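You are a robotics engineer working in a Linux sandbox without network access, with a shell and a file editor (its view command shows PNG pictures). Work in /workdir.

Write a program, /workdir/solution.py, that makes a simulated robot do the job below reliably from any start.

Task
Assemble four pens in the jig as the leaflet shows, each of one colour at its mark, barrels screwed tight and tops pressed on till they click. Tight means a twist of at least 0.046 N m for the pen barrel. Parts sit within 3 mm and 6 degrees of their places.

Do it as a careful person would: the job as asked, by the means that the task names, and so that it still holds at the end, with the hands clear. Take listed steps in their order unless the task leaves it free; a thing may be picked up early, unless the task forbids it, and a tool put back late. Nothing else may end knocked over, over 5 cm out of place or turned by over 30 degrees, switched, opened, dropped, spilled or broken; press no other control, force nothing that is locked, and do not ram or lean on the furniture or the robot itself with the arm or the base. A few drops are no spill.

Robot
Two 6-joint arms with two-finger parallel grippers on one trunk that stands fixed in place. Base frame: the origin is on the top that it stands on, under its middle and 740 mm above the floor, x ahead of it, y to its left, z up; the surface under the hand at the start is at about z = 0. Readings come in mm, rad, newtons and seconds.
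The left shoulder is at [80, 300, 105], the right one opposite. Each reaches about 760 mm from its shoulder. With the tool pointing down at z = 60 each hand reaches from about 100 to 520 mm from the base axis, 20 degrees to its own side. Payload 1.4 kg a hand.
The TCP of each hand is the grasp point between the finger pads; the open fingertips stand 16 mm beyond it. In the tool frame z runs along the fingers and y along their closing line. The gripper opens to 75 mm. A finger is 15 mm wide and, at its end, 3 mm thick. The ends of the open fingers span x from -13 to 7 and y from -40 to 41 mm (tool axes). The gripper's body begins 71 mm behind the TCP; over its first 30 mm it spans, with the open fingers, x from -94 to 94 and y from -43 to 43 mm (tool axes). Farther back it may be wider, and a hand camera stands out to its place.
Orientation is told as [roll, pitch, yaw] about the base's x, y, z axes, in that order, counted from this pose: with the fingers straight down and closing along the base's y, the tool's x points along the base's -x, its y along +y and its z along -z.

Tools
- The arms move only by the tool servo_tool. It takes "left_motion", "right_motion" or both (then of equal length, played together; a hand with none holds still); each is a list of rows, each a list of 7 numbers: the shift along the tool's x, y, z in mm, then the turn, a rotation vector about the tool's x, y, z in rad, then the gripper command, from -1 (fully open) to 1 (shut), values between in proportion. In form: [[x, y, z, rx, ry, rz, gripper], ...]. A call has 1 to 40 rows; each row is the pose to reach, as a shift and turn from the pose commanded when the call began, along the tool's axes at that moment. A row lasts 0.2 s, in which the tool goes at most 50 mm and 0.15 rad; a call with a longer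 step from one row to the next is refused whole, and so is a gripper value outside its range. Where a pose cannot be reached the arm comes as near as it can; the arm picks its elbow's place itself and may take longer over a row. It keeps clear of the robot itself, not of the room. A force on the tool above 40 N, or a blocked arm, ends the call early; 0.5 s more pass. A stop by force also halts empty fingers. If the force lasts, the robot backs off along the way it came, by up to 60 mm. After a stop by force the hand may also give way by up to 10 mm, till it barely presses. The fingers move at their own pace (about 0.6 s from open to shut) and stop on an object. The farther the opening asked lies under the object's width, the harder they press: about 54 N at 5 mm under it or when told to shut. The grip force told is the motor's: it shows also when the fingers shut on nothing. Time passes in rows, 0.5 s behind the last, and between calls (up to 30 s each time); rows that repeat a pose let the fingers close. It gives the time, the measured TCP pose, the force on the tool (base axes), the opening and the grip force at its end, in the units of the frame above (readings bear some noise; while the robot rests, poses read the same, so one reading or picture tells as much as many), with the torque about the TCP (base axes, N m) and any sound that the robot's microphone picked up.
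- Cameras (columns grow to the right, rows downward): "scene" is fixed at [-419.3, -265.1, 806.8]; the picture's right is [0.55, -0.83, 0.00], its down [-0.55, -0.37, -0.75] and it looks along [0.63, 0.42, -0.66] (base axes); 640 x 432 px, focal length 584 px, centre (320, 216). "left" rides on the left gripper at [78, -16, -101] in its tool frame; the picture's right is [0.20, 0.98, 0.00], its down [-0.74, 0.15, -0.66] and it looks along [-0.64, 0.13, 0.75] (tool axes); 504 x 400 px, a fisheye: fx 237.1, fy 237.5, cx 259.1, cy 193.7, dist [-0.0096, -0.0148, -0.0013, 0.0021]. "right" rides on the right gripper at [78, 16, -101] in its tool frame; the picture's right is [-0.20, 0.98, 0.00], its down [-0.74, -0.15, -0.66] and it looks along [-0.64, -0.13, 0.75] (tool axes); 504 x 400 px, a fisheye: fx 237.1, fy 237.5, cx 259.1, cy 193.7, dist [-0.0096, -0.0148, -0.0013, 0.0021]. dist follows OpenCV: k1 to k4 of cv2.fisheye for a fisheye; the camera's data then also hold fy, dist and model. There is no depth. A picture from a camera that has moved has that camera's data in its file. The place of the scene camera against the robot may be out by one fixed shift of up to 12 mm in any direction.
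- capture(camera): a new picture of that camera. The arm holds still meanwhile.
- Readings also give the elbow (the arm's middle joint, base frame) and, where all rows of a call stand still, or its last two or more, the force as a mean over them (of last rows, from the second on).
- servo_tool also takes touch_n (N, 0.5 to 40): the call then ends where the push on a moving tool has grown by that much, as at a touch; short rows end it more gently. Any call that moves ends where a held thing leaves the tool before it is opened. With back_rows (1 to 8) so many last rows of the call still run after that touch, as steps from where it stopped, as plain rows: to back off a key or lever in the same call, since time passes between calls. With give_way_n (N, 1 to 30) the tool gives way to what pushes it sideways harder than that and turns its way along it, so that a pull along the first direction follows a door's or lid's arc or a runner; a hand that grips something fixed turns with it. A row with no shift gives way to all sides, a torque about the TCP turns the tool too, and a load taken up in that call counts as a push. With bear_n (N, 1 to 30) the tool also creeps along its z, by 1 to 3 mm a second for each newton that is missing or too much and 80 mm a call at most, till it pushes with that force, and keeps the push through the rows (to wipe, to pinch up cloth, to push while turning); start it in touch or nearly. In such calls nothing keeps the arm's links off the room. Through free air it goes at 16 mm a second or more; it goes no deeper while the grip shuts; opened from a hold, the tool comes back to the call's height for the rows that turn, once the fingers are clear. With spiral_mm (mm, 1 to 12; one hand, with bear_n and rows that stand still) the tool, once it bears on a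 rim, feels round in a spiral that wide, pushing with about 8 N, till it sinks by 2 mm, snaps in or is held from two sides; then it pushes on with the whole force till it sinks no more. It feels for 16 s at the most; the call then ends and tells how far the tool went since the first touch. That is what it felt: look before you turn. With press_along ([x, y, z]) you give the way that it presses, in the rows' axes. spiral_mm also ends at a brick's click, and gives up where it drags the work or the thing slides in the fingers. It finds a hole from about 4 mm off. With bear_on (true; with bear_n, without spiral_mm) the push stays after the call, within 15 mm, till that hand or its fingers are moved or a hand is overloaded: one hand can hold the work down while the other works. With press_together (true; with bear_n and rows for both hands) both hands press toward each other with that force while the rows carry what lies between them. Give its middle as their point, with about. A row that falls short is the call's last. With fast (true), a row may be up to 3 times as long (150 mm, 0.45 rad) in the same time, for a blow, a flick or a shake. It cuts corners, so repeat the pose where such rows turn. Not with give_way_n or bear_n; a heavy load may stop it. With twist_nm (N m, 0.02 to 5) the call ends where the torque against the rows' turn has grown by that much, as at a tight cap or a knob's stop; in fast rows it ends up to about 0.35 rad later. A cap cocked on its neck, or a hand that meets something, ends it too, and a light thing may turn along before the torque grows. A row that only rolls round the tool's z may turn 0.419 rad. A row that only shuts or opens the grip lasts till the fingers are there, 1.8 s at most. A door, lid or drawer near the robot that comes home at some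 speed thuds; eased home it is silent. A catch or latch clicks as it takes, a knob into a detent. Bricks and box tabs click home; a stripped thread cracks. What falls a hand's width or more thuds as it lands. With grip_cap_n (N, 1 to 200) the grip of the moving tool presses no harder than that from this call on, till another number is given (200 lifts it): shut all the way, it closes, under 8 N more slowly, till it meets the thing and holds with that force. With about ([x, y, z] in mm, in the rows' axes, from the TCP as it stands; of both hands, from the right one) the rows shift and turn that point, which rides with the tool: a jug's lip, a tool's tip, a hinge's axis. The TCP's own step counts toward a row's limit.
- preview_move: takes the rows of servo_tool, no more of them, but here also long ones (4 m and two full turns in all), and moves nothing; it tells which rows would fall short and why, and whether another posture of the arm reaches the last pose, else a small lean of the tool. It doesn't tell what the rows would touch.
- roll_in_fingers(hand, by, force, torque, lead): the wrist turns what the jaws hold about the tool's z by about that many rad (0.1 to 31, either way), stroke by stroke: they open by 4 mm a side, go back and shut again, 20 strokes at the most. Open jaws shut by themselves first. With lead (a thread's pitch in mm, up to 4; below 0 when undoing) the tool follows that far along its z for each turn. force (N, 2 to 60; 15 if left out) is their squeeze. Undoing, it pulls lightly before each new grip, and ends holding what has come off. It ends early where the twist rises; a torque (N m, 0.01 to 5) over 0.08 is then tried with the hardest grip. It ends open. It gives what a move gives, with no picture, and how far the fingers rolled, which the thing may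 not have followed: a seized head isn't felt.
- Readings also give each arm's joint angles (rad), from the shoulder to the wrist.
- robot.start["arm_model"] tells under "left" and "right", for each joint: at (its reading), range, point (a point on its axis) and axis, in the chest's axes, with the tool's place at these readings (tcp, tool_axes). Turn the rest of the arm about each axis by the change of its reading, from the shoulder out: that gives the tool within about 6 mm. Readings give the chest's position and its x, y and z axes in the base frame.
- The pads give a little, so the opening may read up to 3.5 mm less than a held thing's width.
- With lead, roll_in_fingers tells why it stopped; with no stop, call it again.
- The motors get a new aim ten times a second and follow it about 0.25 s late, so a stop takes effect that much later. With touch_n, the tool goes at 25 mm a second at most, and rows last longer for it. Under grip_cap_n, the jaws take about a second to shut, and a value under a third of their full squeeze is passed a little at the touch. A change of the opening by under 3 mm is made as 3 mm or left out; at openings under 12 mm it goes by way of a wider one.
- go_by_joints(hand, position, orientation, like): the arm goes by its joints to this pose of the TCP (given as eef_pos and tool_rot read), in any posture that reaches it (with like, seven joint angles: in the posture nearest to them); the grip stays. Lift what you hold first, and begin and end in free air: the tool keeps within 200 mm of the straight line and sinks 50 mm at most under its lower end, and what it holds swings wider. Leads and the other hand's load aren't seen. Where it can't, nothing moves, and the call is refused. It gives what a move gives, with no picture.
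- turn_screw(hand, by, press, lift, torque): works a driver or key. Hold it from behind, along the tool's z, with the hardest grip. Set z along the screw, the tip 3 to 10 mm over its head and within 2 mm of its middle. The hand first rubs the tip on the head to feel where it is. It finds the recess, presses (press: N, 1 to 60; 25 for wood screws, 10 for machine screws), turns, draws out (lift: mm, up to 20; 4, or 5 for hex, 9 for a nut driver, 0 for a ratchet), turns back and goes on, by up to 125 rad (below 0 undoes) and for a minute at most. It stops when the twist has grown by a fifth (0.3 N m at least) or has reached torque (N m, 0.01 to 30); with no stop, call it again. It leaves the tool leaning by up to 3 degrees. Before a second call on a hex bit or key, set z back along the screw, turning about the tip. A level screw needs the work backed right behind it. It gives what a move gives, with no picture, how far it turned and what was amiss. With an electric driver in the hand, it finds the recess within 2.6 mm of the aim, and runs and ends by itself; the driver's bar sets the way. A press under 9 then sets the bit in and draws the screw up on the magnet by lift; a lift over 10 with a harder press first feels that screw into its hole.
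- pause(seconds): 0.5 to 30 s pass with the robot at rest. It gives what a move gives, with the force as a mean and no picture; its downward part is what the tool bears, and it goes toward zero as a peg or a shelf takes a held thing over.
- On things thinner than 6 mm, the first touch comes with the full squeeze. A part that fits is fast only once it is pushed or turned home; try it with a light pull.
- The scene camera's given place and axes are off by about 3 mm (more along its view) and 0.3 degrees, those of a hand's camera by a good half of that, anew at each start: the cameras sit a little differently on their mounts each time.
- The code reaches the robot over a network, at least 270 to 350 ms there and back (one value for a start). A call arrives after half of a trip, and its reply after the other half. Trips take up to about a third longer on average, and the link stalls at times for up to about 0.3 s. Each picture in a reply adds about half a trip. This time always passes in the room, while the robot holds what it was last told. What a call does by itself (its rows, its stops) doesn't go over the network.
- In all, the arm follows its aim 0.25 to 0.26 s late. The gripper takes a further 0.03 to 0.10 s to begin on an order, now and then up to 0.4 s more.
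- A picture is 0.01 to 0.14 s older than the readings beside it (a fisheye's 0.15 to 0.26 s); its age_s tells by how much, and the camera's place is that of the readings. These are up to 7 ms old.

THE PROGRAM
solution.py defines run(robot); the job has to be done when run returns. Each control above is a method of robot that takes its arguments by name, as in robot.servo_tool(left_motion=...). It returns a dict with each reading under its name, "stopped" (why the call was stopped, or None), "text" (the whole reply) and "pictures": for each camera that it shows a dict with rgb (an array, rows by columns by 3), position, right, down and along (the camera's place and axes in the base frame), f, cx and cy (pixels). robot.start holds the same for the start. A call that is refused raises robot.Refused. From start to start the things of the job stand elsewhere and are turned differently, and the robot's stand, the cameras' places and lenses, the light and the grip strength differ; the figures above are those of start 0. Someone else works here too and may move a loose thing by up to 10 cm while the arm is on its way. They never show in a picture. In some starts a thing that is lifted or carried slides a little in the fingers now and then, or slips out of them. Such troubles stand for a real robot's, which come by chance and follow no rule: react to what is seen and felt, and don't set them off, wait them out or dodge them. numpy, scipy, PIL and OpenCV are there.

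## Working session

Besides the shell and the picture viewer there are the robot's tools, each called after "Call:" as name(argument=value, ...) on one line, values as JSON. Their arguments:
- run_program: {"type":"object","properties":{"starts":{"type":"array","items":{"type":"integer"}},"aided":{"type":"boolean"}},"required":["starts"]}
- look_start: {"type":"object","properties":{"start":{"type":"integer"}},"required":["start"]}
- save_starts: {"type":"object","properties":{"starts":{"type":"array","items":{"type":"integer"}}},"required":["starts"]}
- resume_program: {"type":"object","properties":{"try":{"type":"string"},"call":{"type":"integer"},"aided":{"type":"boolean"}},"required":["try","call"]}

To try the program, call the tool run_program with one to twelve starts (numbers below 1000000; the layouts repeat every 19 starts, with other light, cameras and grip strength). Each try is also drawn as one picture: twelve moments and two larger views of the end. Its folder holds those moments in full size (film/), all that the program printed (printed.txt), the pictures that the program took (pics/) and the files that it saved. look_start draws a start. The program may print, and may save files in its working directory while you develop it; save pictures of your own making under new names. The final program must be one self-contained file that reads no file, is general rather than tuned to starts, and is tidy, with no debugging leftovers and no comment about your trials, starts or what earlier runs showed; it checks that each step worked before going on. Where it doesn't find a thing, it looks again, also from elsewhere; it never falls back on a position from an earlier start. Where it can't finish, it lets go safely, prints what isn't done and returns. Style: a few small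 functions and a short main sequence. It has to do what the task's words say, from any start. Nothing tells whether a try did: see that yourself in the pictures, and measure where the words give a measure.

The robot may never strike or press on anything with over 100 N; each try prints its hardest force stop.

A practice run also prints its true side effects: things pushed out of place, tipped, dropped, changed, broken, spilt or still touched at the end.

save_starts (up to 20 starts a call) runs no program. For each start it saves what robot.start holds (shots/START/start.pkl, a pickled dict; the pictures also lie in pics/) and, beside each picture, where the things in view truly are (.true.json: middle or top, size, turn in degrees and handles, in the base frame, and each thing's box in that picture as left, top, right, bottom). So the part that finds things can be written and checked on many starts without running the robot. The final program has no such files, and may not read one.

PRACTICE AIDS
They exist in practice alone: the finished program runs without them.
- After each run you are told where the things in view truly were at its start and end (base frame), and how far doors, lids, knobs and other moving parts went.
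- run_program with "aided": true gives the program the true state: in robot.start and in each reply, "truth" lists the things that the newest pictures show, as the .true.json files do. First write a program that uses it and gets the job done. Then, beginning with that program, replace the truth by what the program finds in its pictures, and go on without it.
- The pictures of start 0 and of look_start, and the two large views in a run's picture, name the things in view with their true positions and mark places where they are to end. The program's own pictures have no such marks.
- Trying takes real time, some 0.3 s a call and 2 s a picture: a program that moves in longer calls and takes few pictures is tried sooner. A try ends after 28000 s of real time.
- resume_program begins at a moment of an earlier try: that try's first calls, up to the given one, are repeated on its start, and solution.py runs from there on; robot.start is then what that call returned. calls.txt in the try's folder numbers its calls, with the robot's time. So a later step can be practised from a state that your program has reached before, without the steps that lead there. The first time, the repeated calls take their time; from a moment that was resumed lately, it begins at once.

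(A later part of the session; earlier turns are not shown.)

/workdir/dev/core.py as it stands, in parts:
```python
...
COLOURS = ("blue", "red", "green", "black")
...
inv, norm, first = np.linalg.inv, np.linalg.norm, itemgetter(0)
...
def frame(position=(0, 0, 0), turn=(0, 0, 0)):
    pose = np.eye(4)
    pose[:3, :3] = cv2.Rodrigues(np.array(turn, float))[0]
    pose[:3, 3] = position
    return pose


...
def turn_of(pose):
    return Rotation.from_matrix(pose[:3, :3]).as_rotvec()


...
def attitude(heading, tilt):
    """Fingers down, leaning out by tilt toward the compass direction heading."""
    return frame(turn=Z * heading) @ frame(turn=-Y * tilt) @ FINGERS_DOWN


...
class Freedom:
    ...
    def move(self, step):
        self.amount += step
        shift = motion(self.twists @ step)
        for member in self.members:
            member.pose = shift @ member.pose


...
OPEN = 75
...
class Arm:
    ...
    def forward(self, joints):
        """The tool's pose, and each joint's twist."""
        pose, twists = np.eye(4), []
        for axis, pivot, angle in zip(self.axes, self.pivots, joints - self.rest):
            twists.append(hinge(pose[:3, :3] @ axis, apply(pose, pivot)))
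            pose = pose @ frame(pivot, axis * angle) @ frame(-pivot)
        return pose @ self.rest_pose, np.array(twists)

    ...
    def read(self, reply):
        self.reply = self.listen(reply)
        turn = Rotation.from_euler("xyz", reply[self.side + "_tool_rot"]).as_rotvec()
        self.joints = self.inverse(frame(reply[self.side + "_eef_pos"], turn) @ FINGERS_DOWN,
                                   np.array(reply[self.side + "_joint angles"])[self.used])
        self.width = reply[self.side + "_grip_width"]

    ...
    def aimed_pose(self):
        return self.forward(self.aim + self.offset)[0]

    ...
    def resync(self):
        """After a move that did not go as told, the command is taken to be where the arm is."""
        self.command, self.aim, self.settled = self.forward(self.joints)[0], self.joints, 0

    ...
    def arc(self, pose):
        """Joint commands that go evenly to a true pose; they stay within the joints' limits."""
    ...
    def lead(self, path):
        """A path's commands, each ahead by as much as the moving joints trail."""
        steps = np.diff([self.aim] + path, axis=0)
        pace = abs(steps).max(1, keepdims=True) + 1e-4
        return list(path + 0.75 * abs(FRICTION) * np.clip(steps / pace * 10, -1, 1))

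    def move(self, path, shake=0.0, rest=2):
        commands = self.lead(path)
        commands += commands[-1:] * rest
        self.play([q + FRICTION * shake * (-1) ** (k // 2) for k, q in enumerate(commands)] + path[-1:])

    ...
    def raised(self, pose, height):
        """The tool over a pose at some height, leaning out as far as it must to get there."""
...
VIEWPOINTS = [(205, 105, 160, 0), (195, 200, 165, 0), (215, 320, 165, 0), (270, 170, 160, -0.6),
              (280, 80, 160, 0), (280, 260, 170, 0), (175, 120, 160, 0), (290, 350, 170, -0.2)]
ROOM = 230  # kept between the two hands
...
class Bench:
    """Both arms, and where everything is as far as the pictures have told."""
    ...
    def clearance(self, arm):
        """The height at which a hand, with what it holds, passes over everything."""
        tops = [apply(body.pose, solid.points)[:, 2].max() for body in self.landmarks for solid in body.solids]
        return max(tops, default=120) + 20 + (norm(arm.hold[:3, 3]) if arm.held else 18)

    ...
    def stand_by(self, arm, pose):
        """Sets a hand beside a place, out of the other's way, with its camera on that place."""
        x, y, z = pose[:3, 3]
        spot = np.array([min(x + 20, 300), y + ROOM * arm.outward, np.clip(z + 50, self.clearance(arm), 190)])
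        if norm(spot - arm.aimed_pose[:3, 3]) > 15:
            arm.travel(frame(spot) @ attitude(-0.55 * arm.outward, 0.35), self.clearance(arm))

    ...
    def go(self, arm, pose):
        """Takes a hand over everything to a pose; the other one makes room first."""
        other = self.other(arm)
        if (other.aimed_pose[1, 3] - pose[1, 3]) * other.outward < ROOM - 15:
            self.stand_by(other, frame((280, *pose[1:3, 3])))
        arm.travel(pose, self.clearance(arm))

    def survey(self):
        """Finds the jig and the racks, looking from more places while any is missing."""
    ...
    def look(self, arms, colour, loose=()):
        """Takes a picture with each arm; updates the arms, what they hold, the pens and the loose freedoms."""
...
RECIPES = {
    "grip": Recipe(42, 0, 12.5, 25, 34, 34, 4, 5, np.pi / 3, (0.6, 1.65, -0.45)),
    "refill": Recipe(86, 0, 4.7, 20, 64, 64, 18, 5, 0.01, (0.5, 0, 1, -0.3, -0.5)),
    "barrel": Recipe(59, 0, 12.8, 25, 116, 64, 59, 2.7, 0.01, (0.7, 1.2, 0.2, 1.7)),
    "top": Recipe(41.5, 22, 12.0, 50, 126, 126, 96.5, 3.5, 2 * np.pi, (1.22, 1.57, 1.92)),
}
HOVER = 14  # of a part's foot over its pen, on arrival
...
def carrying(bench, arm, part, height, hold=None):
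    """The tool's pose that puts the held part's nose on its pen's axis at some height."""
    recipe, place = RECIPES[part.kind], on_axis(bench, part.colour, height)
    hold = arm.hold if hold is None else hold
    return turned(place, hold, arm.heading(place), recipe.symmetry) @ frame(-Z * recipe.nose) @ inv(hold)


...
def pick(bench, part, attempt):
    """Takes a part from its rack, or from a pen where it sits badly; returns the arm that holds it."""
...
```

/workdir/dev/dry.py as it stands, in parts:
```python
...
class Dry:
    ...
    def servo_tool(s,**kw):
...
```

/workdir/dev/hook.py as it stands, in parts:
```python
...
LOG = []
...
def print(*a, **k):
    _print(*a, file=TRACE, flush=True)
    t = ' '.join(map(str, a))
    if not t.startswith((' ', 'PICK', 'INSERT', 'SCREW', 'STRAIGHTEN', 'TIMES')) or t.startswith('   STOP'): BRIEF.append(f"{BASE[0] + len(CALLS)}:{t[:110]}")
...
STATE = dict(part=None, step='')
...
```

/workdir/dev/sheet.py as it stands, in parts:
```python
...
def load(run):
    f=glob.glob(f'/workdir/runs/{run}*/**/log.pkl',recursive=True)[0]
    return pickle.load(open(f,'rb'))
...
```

View /tmp/a.png

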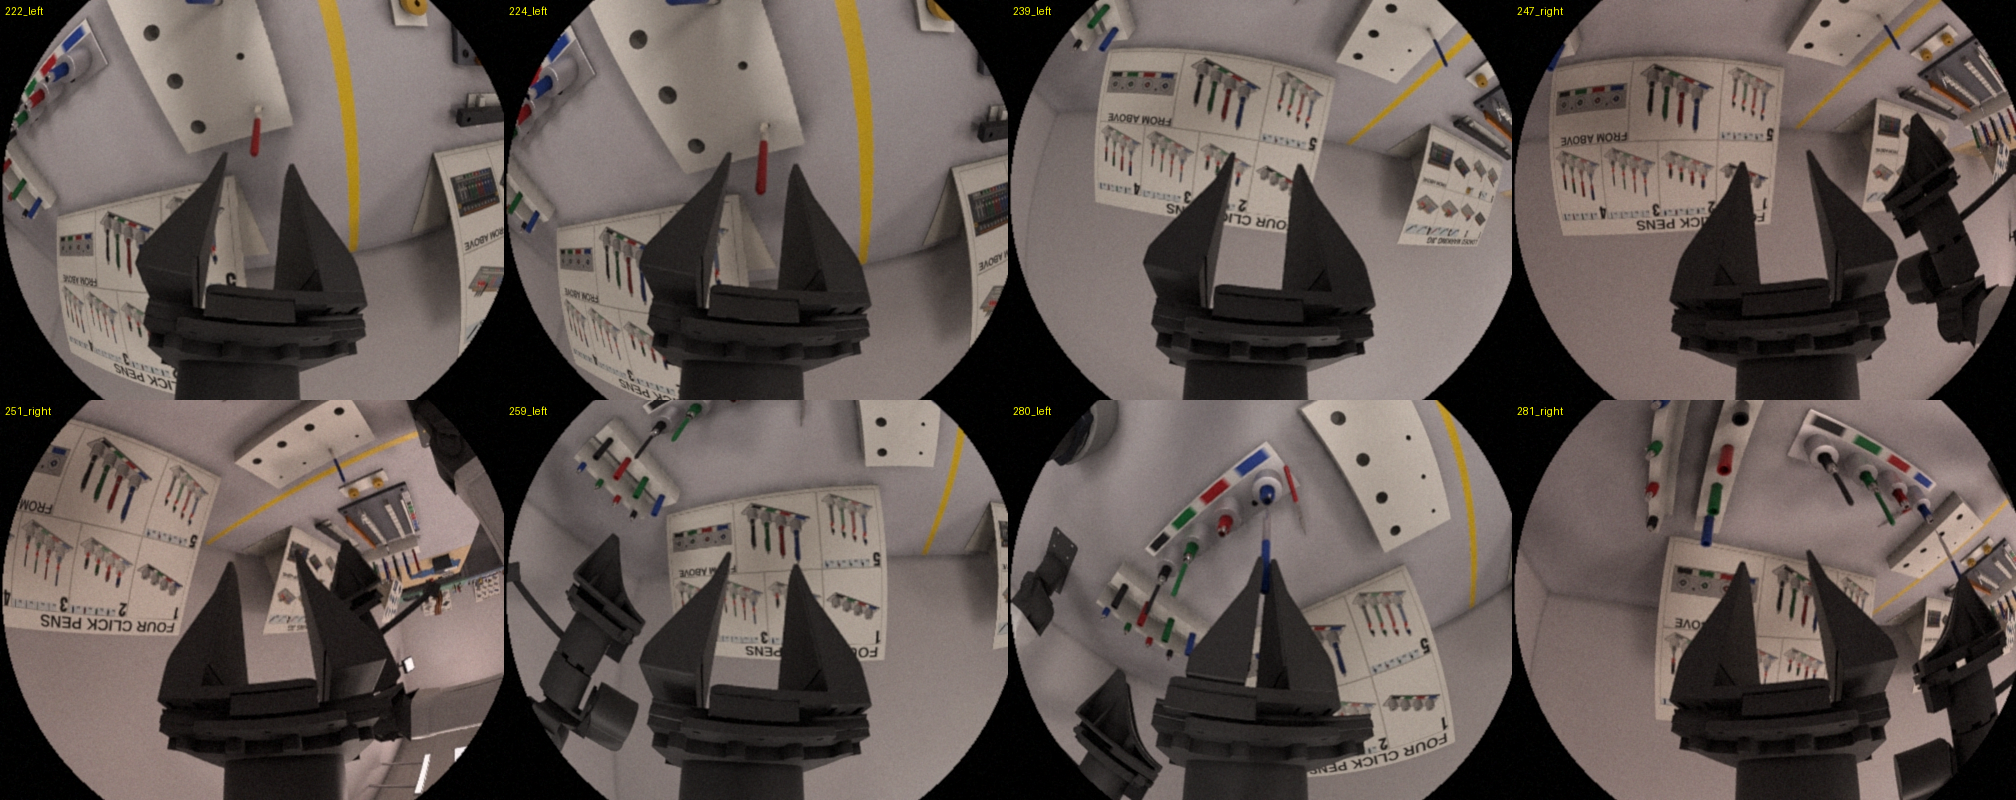

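```bash
cd /workdir/dev; cp -r src src_027; cp ../solution.py solution_027.py; ls; cat hook.py; cat build.py; cat ed.py; nproc; free -g | head -2; python3 - <<'E'
import pickle,glob
f=sorted(glob.glob('/workdir/shots/*/start.pkl'))[0]
s=pickle.load(open(f,'rb'))
print(s['arm_model']['left'])
E
```

```text
a1.py
a2.py
a3.py
a4.py
a5.py
a6.py
base.py
bias.py
build.py
core.py
dbg.py
dry.py
e1.py
e2.py
e3.py
e4.py
e5.py
e6.py
e7.py
e8.py
ed.py
exp_barrel.py
exp_turn.py
hard.py
hook.py
kin.py
m1.py
m2.pkl
m2.py
p1.py
p2.py
p3.py
p4.py
replay.py
sheet.py
solution_027.py
src
src_015
src_017
src_020
src_022
src_024
src_027
t1.py
t10.py
t11.py
t12.py
t13.py
t14.py
t15.py
t16.py
t17.py
t18.py
t19.py
t2.py
t3.py
t4.py
t5.py
t6.py
t7.py
t8.py
t9.py
vis.py
z.py
import sys, pickle, copy, time, glob
np.set_printoptions(suppress=True, linewidth=200, precision=2)
LOG = []
_print = print
TRACE = open('trace.txt', 'w')
BRIEF = []
def print(*a, **k):
    _print(*a, file=TRACE, flush=True)
    t = ' '.join(map(str, a))
    if not t.startswith((' ', 'PICK', 'INSERT', 'SCREW', 'STRAIGHTEN', 'TIMES')) or t.startswith('   STOP'): BRIEF.append(f"{BASE[0] + len(CALLS)}:{t[:110]}")
CALLS = []
BASE = [0]
TIMES = {}
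T0 = time.time()
def snap(bench, tag, views=None):
    views = views or bench.views
    LOG.append(dict(tag=tag, time=bench.arms[0].reply.get('time'), call=BASE[0] + len(CALLS),
        views=[dict(picture=v.picture, pose=v.pose.copy(), hand=v.hand.pose.copy(), width=v.width if hasattr(v,'width') else 75, side=v.arm.side, joints=v.joints, truth=getattr(v,'truth',None)) for v in views],
        bodies=[(k, b.kind, b.colour, b.pose.copy()) for k, row in bench.rows.items() for b in row],
        pens={c: [p.kind for p in pen] for c, pen in bench.pens.items()}, wobbles={c: [(f.twists, f.amount.copy()) for f in fs] for c, fs in bench.wobbles.items()},
        arms=[dict({k: copy.deepcopy(v) for k, v in vars(a).items() if k not in ('robot', 'held', 'reply')}, held=str(a.held)) for a in bench.arms]))
def revive(robot, run, k):
    e = pickle.load(open(sorted(glob.glob(f'/workdir/runs/{run}*/log.pkl'))[-1], 'rb'))['log'][k]
    b = Bench.__new__(Bench); b.rows = {}; BASE[0] = e['call']
    for row, kind, c, p in e['bodies']:
        b.rows.setdefault(row, []).append(Body(kind, c, FIXTURES[row] if kind == 'fixture' else SHAPES[kind], p))
    b.pens = {c: [b.part(kind, c) for kind in pen] for c, pen in e['pens'].items()}
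    b.wobbles = {}
    for c, fs in e['wobbles'].items():
        b.wobbles[c] = [Freedom(m, f[0].T) for m, f in zip((b.pens[c], b.pens[c][-1:]), fs)]
        for w, f in zip(b.wobbles[c], fs): w.amount = f[1]
    b.arms = []
    for d in e['arms']:
        a = Arm.__new__(Arm); vars(a).update(d); a.robot = robot; a.reply = {}
        a.held = next((x for x in b.bodies if str(x) == d['held']), None); b.arms.append(a)
    return b
class Spy:
    def __init__(s, robot): s.r = robot; s.start = robot.start; s.Refused = robot.Refused; s.last = None; s.t = robot.start.get('time', 0)
    def __getattr__(s, name):
        def call(**kw):
            t = time.time()
            d = getattr(s.r, name)(**kw); s.last = d
            T = TIMES.setdefault(name, [0, 0., 0]); T[0] += 1; T[1] += time.time() - t; T[2] += len(kw.get('left_motion', kw.get('right_motion', [])))
            CALLS.append((name, kw, {k: v for k, v in d.items() if k != 'pictures'}))
            if d.get('stopped'): print('   STOP', name, d['stopped'])
            extra = [l for l in d.get('text', '').split('\n') if any(w in l.lower() for w in ('sound', 'heard', 'short', 'slip', 'left the'))]
            if extra: print('   TEXT', BASE[0] + len(CALLS), extra)
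            return d
        return call
_view = Arm.view
def view_(s):
    v = _view(s); v.width = s.width; v.truth = s.robot.last.get('truth'); return v
Arm.view = view_
_centre = Bench.centre
def centre_(s, views):
    _centre(s, views); snap(s, 'survey', views)
    for k, row in s.rows.items():
        print(' ', k, row[0].pose[:2, 3], np.degrees(bearing(row[0].pose[:, 0])).round(1), [b.colour for b in row[1:]],
              np.degrees([bearing(b.pose[:, 0]) for b in row[1:]]) % 60 if k == 'grip' else '')
    for v in views: print(' ', v.arm.side, 1000 * (v.arm.inverse(v.hand.pose, v.joints) - v.joints))
    for a in s.arms: print(' mount', (a.mount - a.nominal_mount)[:3, 3])
Bench.centre = centre_
def dump():
    print('TIMES', TIMES, 'total', time.time() - T0, 'cpu', time.process_time())
    _print('; '.join(BRIEF)[:600], '| real %.0f' % (time.time() - T0))
    pickle.dump(dict(log=LOG, calls=CALLS), open('log.pkl', 'wb'))

STATE = dict(part=None, step='')
def truth_of(bench, part):
    T = [t for v in bench.views for t in (v.truth or []) if part.kind in t['name']]
    if T:
        t = min(T, key=lambda t: norm(np.array(t['centre']) - part.point({'grip': 30, 'refill': 49, 'barrel': 35, 'top': 27}[part.kind]) + (11, -2, 0)))
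        return t['centre'], t['yaw'], t['tilt'], t['foot_top_z']
_look = Bench.look
def look_(s, arms, *a, **k):
    r = _look(s, arms, *a, **k); part = STATE['part']; snap(s, f"{STATE['step']} {part}"); arm = arms[0]
    msg = f"  look {len(LOG) - 1} call {LOG[-1]['call']} sup {s.support.get(part, 0):.0f}/{sum(s.support.values()):.0f}"
    if arm.held is part and part:
        rc = RECIPES[part.kind]; m = on_axis(s, part.colour, rc.mouth)[:3, 3]
        msg += f" miss {nose(arm, part) - m} lean {part.pose[:2, 2]} hold {apply(inv(PINCH) @ arm.hold, Z * rc.pinch)} {arm.hold[:2, 2]} pen {(m - s.socket(part.colour)[:3, 3])[:2]} foot {part.point(0)[2]:.1f}"
    elif part:
        msg += f" miss {apply(inv(arm.pose @ PINCH), part.point(RECIPES[part.kind].pinch))} foot {part.point(0)[2]:.1f} lean {part.pose[:2, 2]} off {(1000 * arm.offset).round()} sock {(part.point(40) - s.socket(part.colour)[:3, 3])[:2] if s.at_pen(part) else ''}"
    if part and truth_of(s, part): msg += f" TRUE {truth_of(s, part)}"
    print(msg); return r
Bench.look = look_
def trace(name, before=None, after=None, owner=None):
    f = getattr(owner, name) if owner else globals()[name]
    def g(*a, **k):
        if before: before(*a, **k)
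        r = f(*a, **k)
        if after: after(r, *a, **k)
        return r
    if owner: setattr(owner, name, g)
    else: globals()[name] = g
def begin(step):
    def f(bench, *a, **k):
        part = next((x for x in a if isinstance(x, Body)), None) or bench.pens[a[0]][2]
        STATE.update(part=part, step=step); print(f"{step.upper()} {part} call {BASE[0] + len(CALLS)} robot {CALLS[-1][2].get('time') if CALLS else 0} real {time.time() - T0:.0f}", flush=True)
    return f
for name in ('pick', 'insert', 'screw'): trace(name, begin(name))
trace('set_upright', lambda *a: print('  UPRIGHT'))
trace('feel', after=lambda r, bench, arm, part, *a: print('  FEEL', nose(arm, part)))
_match = match
def match(views, part, pose, bodies):
    r = _match(views, part, pose, bodies)
    if sys._getframe(2).f_code.co_name == 'sits': MATCH.append(r)
    if len(MATCH) == 12: print('  match', np.array(MATCH)); MATCH.clear()
    return r
MATCH = []
trace('plan_grasps', after=lambda R, *a: print('  plan', [(r[0].side, int(np.degrees(np.arccos(-r[1][2, 2]))), int(np.degrees(bearing(-r[1][:3, 0])))) for r in R]))
trace('lower', after=lambda r, bench, arm, part, height, *a, **k: print(f"  lower {height} got {r:.1f} off {(nose(arm, part) - on_axis(bench, part.colour, height)[:3, 3])[:2]} F {arm.reply[arm.side + '_wrist_force']} w {arm.width}"))
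trace('settle', after=lambda r, arm, *a, **k: print('    settle', (arm.pose - arm.aimed_pose)[:3, 3], 1000 * (arm.joints - arm.aim)), owner=Arm)
trace('roll', after=lambda r, arm, pose, swing, opening, *a: print('    roll', opening, a, round(r, 3), (arm.pose - arm.aimed_pose)[:3, 3], (1000 * (arm.joints - arm.aim)).round(), arm.width, arm.reply[arm.side + '_gripper_force']), owner=Arm)
trace('press', after=lambda r, arm, q, F: print('    press', F, arm.reply[arm.side + '_wrist_force'], (1000 * (arm.joints - q)).round(), arm.heard), owner=Arm)
trace('grip', after=lambda r, arm, *a: print('    grip', a, arm.width, arm.reply[arm.side + '_gripper_force']), owner=Arm)
def post_mortem(bench):
    part = STATE['part']
    r = bench.arms[0].robot
    for cam in ('scene', 'left', 'right'):
        d = r.capture(camera=cam)
        cv2.imwrite(f'trouble_{BASE[0] + len(CALLS)}_{cam}.png', d['pictures'][cam]['rgb'][..., ::-1])
        print('  truth', cam, [(t['name'], t['centre'], t['yaw'], t['tilt']) for t in d.get('truth') or [] if part.kind in t['name']])
    snap(bench, f'trouble {part}')
trace('back_off', post_mortem)
_run = run
def run(robot):
    try: _run(Spy(robot))
    except Exception as e:
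        import traceback; traceback.print_exc(file=TRACE); print('CRASH', repr(e))
    finally: dump()
import sys,glob
src=''.join(open(f).read() for f in sorted(glob.glob('/workdir/dev/src/*.py')))
open('/workdir/dev/core.py','w').write(src)
extra=''.join('\n\n'+open('/workdir/dev/'+f).read() for f in sys.argv[1:])
open('/workdir/solution.py','w').write(src.rstrip('\n')+'\n'+extra)
def sub(f,a,b):
    f='/workdir/dev/src/'+f
    s=open(f).read();assert s.count(a)==1,(f,a,s.count(a));open(f,'w').write(s.replace(a,b))
def cut(f,a,b,new):
    f='/workdir/dev/src/'+f
    s=open(f).read();i=s.index(a);j=s.index(b,i) if b else len(s);open(f,'w').write(s[:i]+new+s[j:])
2
               total        used        free      shared  buff/cache   available
Mem:               3           0           3           0           0           3
{'at': [0.01065, 0.42953, 0.0, 1.33204, 1.3837, 1.55788, 0.01449], 'range': [[-2.58309, 3.01942], [-1.53589, 2.05949], [0.0, 0.0], [0.03491, 3.05433], [-1.53589, 1.53589], [0.03491, 3.10669], [-2.05949, 2.05949]], 'point': [[60.0, 300.0, -40.9], [80.0, 299.8, 0.0], [80.0, 299.8, 0.0], [189.9, 298.6, 240.1], [441.9, 295.9, 252.5], [481.1, 295.5, 178.4], [441.5, 295.5, 143.2]], 'axis': [[0.0, 0.0, -1.0], [0.0107, 0.9999, 0.0], [0.0, 0.0, 0.0], [0.0107, 0.9999, 0.0], [0.0107, 0.9999, 0.0], [0.9999, -0.0107, -0.0036], [0.0037, 0.0129, 0.9999]], 'slides': [False, False, False, False, False, False, False], 'tcp': [397.0, 293.6, 12.4], 'tool_axes': [[-1.0, -0.0038, 0.0038], [-0.0039, 0.9999, -0.0129], [-0.0037, -0.0129, -0.9999]]}
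```

```bash
cd /workdir; ls runs | sed 's/_start.*//' | sort | uniq -c | tr '\n' ';'; grep -l "left the tool" runs/*/printed.txt; grep -l "left the tool" runs/*/trace.txt 2>/dev/null; python3 - <<'E'
import json,glob
f=sorted(glob.glob('/workdir/shots/*/pics/*scene.true.json'))[0]
print(json.dumps(json.load(open(f)))[:1500])
E
```

```text
      1 002;      1 003;      1 004;      2 005;      1 006;      1 007;      1 008;      1 009;      1 010;      1 011;      1 012;      4 013;      1 014;     10 015;      6 016;     10 017;     12 019;     12 020;     12 021;      8 022;     12 023;     12 024;      6 025;     12 026;     12 027;runs/027_start508/printed.txt
{"time_s": 0.0, "things": [{"name": "pen grip", "centre": [305.0, 205.0, 33.0], "size": [13.0, 15.0, 60.0], "yaw": -90.0, "tilt": 0, "foot_top_z": [3.0, 63.0], "box": [321, 211, 329, 227]}, {"name": "ink refill", "centre": [254.0, 264.0, 52.0], "size": [6.0, 6.0, 98.0], "yaw": -90.0, "tilt": 1, "foot_top_z": [3.0, 101.0], "box": [283, 200, 287, 229]}, {"name": "pen grip", "centre": [205.0, 205.0, 33.0], "size": [13.0, 15.0, 60.0], "yaw": -80.0, "tilt": 0, "foot_top_z": [3.0, 63.0], "box": [292, 240, 300, 257]}, {"name": "ink refill", "centre": [354.0, 264.0, 52.0], "size": [6.0, 6.0, 98.0], "yaw": -90.0, "tilt": 1, "foot_top_z": [3.0, 101.0], "box": [313, 173, 316, 202]}, {"name": "pen grip", "centre": [355.0, 205.0, 33.0], "size": [13.0, 15.0, 60.0], "yaw": -70.0, "tilt": 0, "foot_top_z": [3.0, 63.0], "box": [335, 197, 342, 213]}, {"name": "pen grip", "centre": [255.0, 205.0, 33.0], "size": [13.0, 15.0, 60.0], "yaw": -60.0, "tilt": 0, "foot_top_z": [3.0, 63.0], "box": [307, 225, 314, 242]}, {"name": "ink refill", "centre": [304.0, 264.0, 52.0], "size": [6.0, 6.0, 98.0], "yaw": -90.0, "tilt": 1, "foot_top_z": [3.0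, 101.0], "box": [298, 186, 302, 215]}, {"name": "pen barrel", "centre": [355.0, -160.0, 38.0], "size": [14.0, 14.0, 70.0], "yaw": -90.0, "tilt": 0, "foot_top_z": [3.0, 73.0], "box": [508, 264, 521, 287]}, {"name": "pen top", "centre": [205.0, -232.0, 42.0], "size": [17.0, 13.0, 54.0], "yaw": -90.0, "tilt": 0, "foot_top_z": [15.0, 69.0], "box": [519, 345, 531, 370]},
```

```bash
cd /workdir/dev; cat > exp_drop.py <<'E'
def drop_on_way(bench, arm, part, rng):
    recipe = RECIPES[part.kind]
    pose = carrying(bench, arm, part, recipe.summit + recipe.nose + HOVER)
    other = bench.other(arm)
    if (other.aimed_pose[1, 3] - pose[1, 3]) * other.outward < ROOM - 15:
        bench.stand_by(other, frame((280, *pose[1:3, 3])))
    h = bench.clearance(arm)
    arm.move(arm.arc(arm.raised(arm.aimed_pose, h)), rest=1)
    path = arm.lead(arm.arc(arm.raised(pose, h)))
    k = int(rng.integers(1, len(path)))
    batch = path[:k + 2]
    poses = [arm.forward(j)[0] for j in batch]
    rows = [np.r_[s[:3, 3], turn_of(s), 1 if i < k - 1 else 0.3].tolist() for i, s in enumerate(inv(arm.command) @ p for p in poses)]
    arm.read(arm.robot.servo_tool(**{arm.side + "_motion": rows}))
    arm.resync()
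    print('DROP', part, k, len(path), arm.pose[:3, 3])

def experiment(robot):
    seed = int(abs(robot.start['left_eef_pos'][0]) * 1000 + abs(robot.start['right_eef_pos'][2]) * 77)
    rng = np.random.default_rng(seed)
    bench = Bench(robot); bench.survey()
    for kind, colour in zip(RECIPES, rng.permutation(COLOURS)):
        part = bench.part(kind, str(colour))
        arm = pick(bench, part, 0)
        drop_on_way(bench, arm, part, rng)
        arm.held = None; arm.opening = OPEN
        spot = arm.pose[:3, 3].copy()
        part.pose = frame((0, 0, -900))
        STATE.update(step='lost', part=part)
        spots = [(arm, (spot[0], spot[1], 160), 0)]
        cands = [(a, (x, y * a.outward, z), h * a.outward) for a in bench.arms for x, y, z, h in VIEWPOINTS]
        spots += sorted(cands, key=lambda c: norm(np.array(c[1][:2]) - spot[:2]))[:3]
        for a, p, h in spots:
            try:
                a.opening = OPEN
                bench.go(a, a.raised(frame(p) @ attitude(h, 0.2), 160))
                bench.look([a], part.colour)
                LOG[-1]['spot'] = spot
            except Trouble as t: print('T', t)
        d = robot.capture(camera='scene')
        LOG[-1]['scene_truth'] = d.get('truth')
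_run = experiment
E
python3 build.py hook.py exp_drop.py
```

```text
(no output)
```

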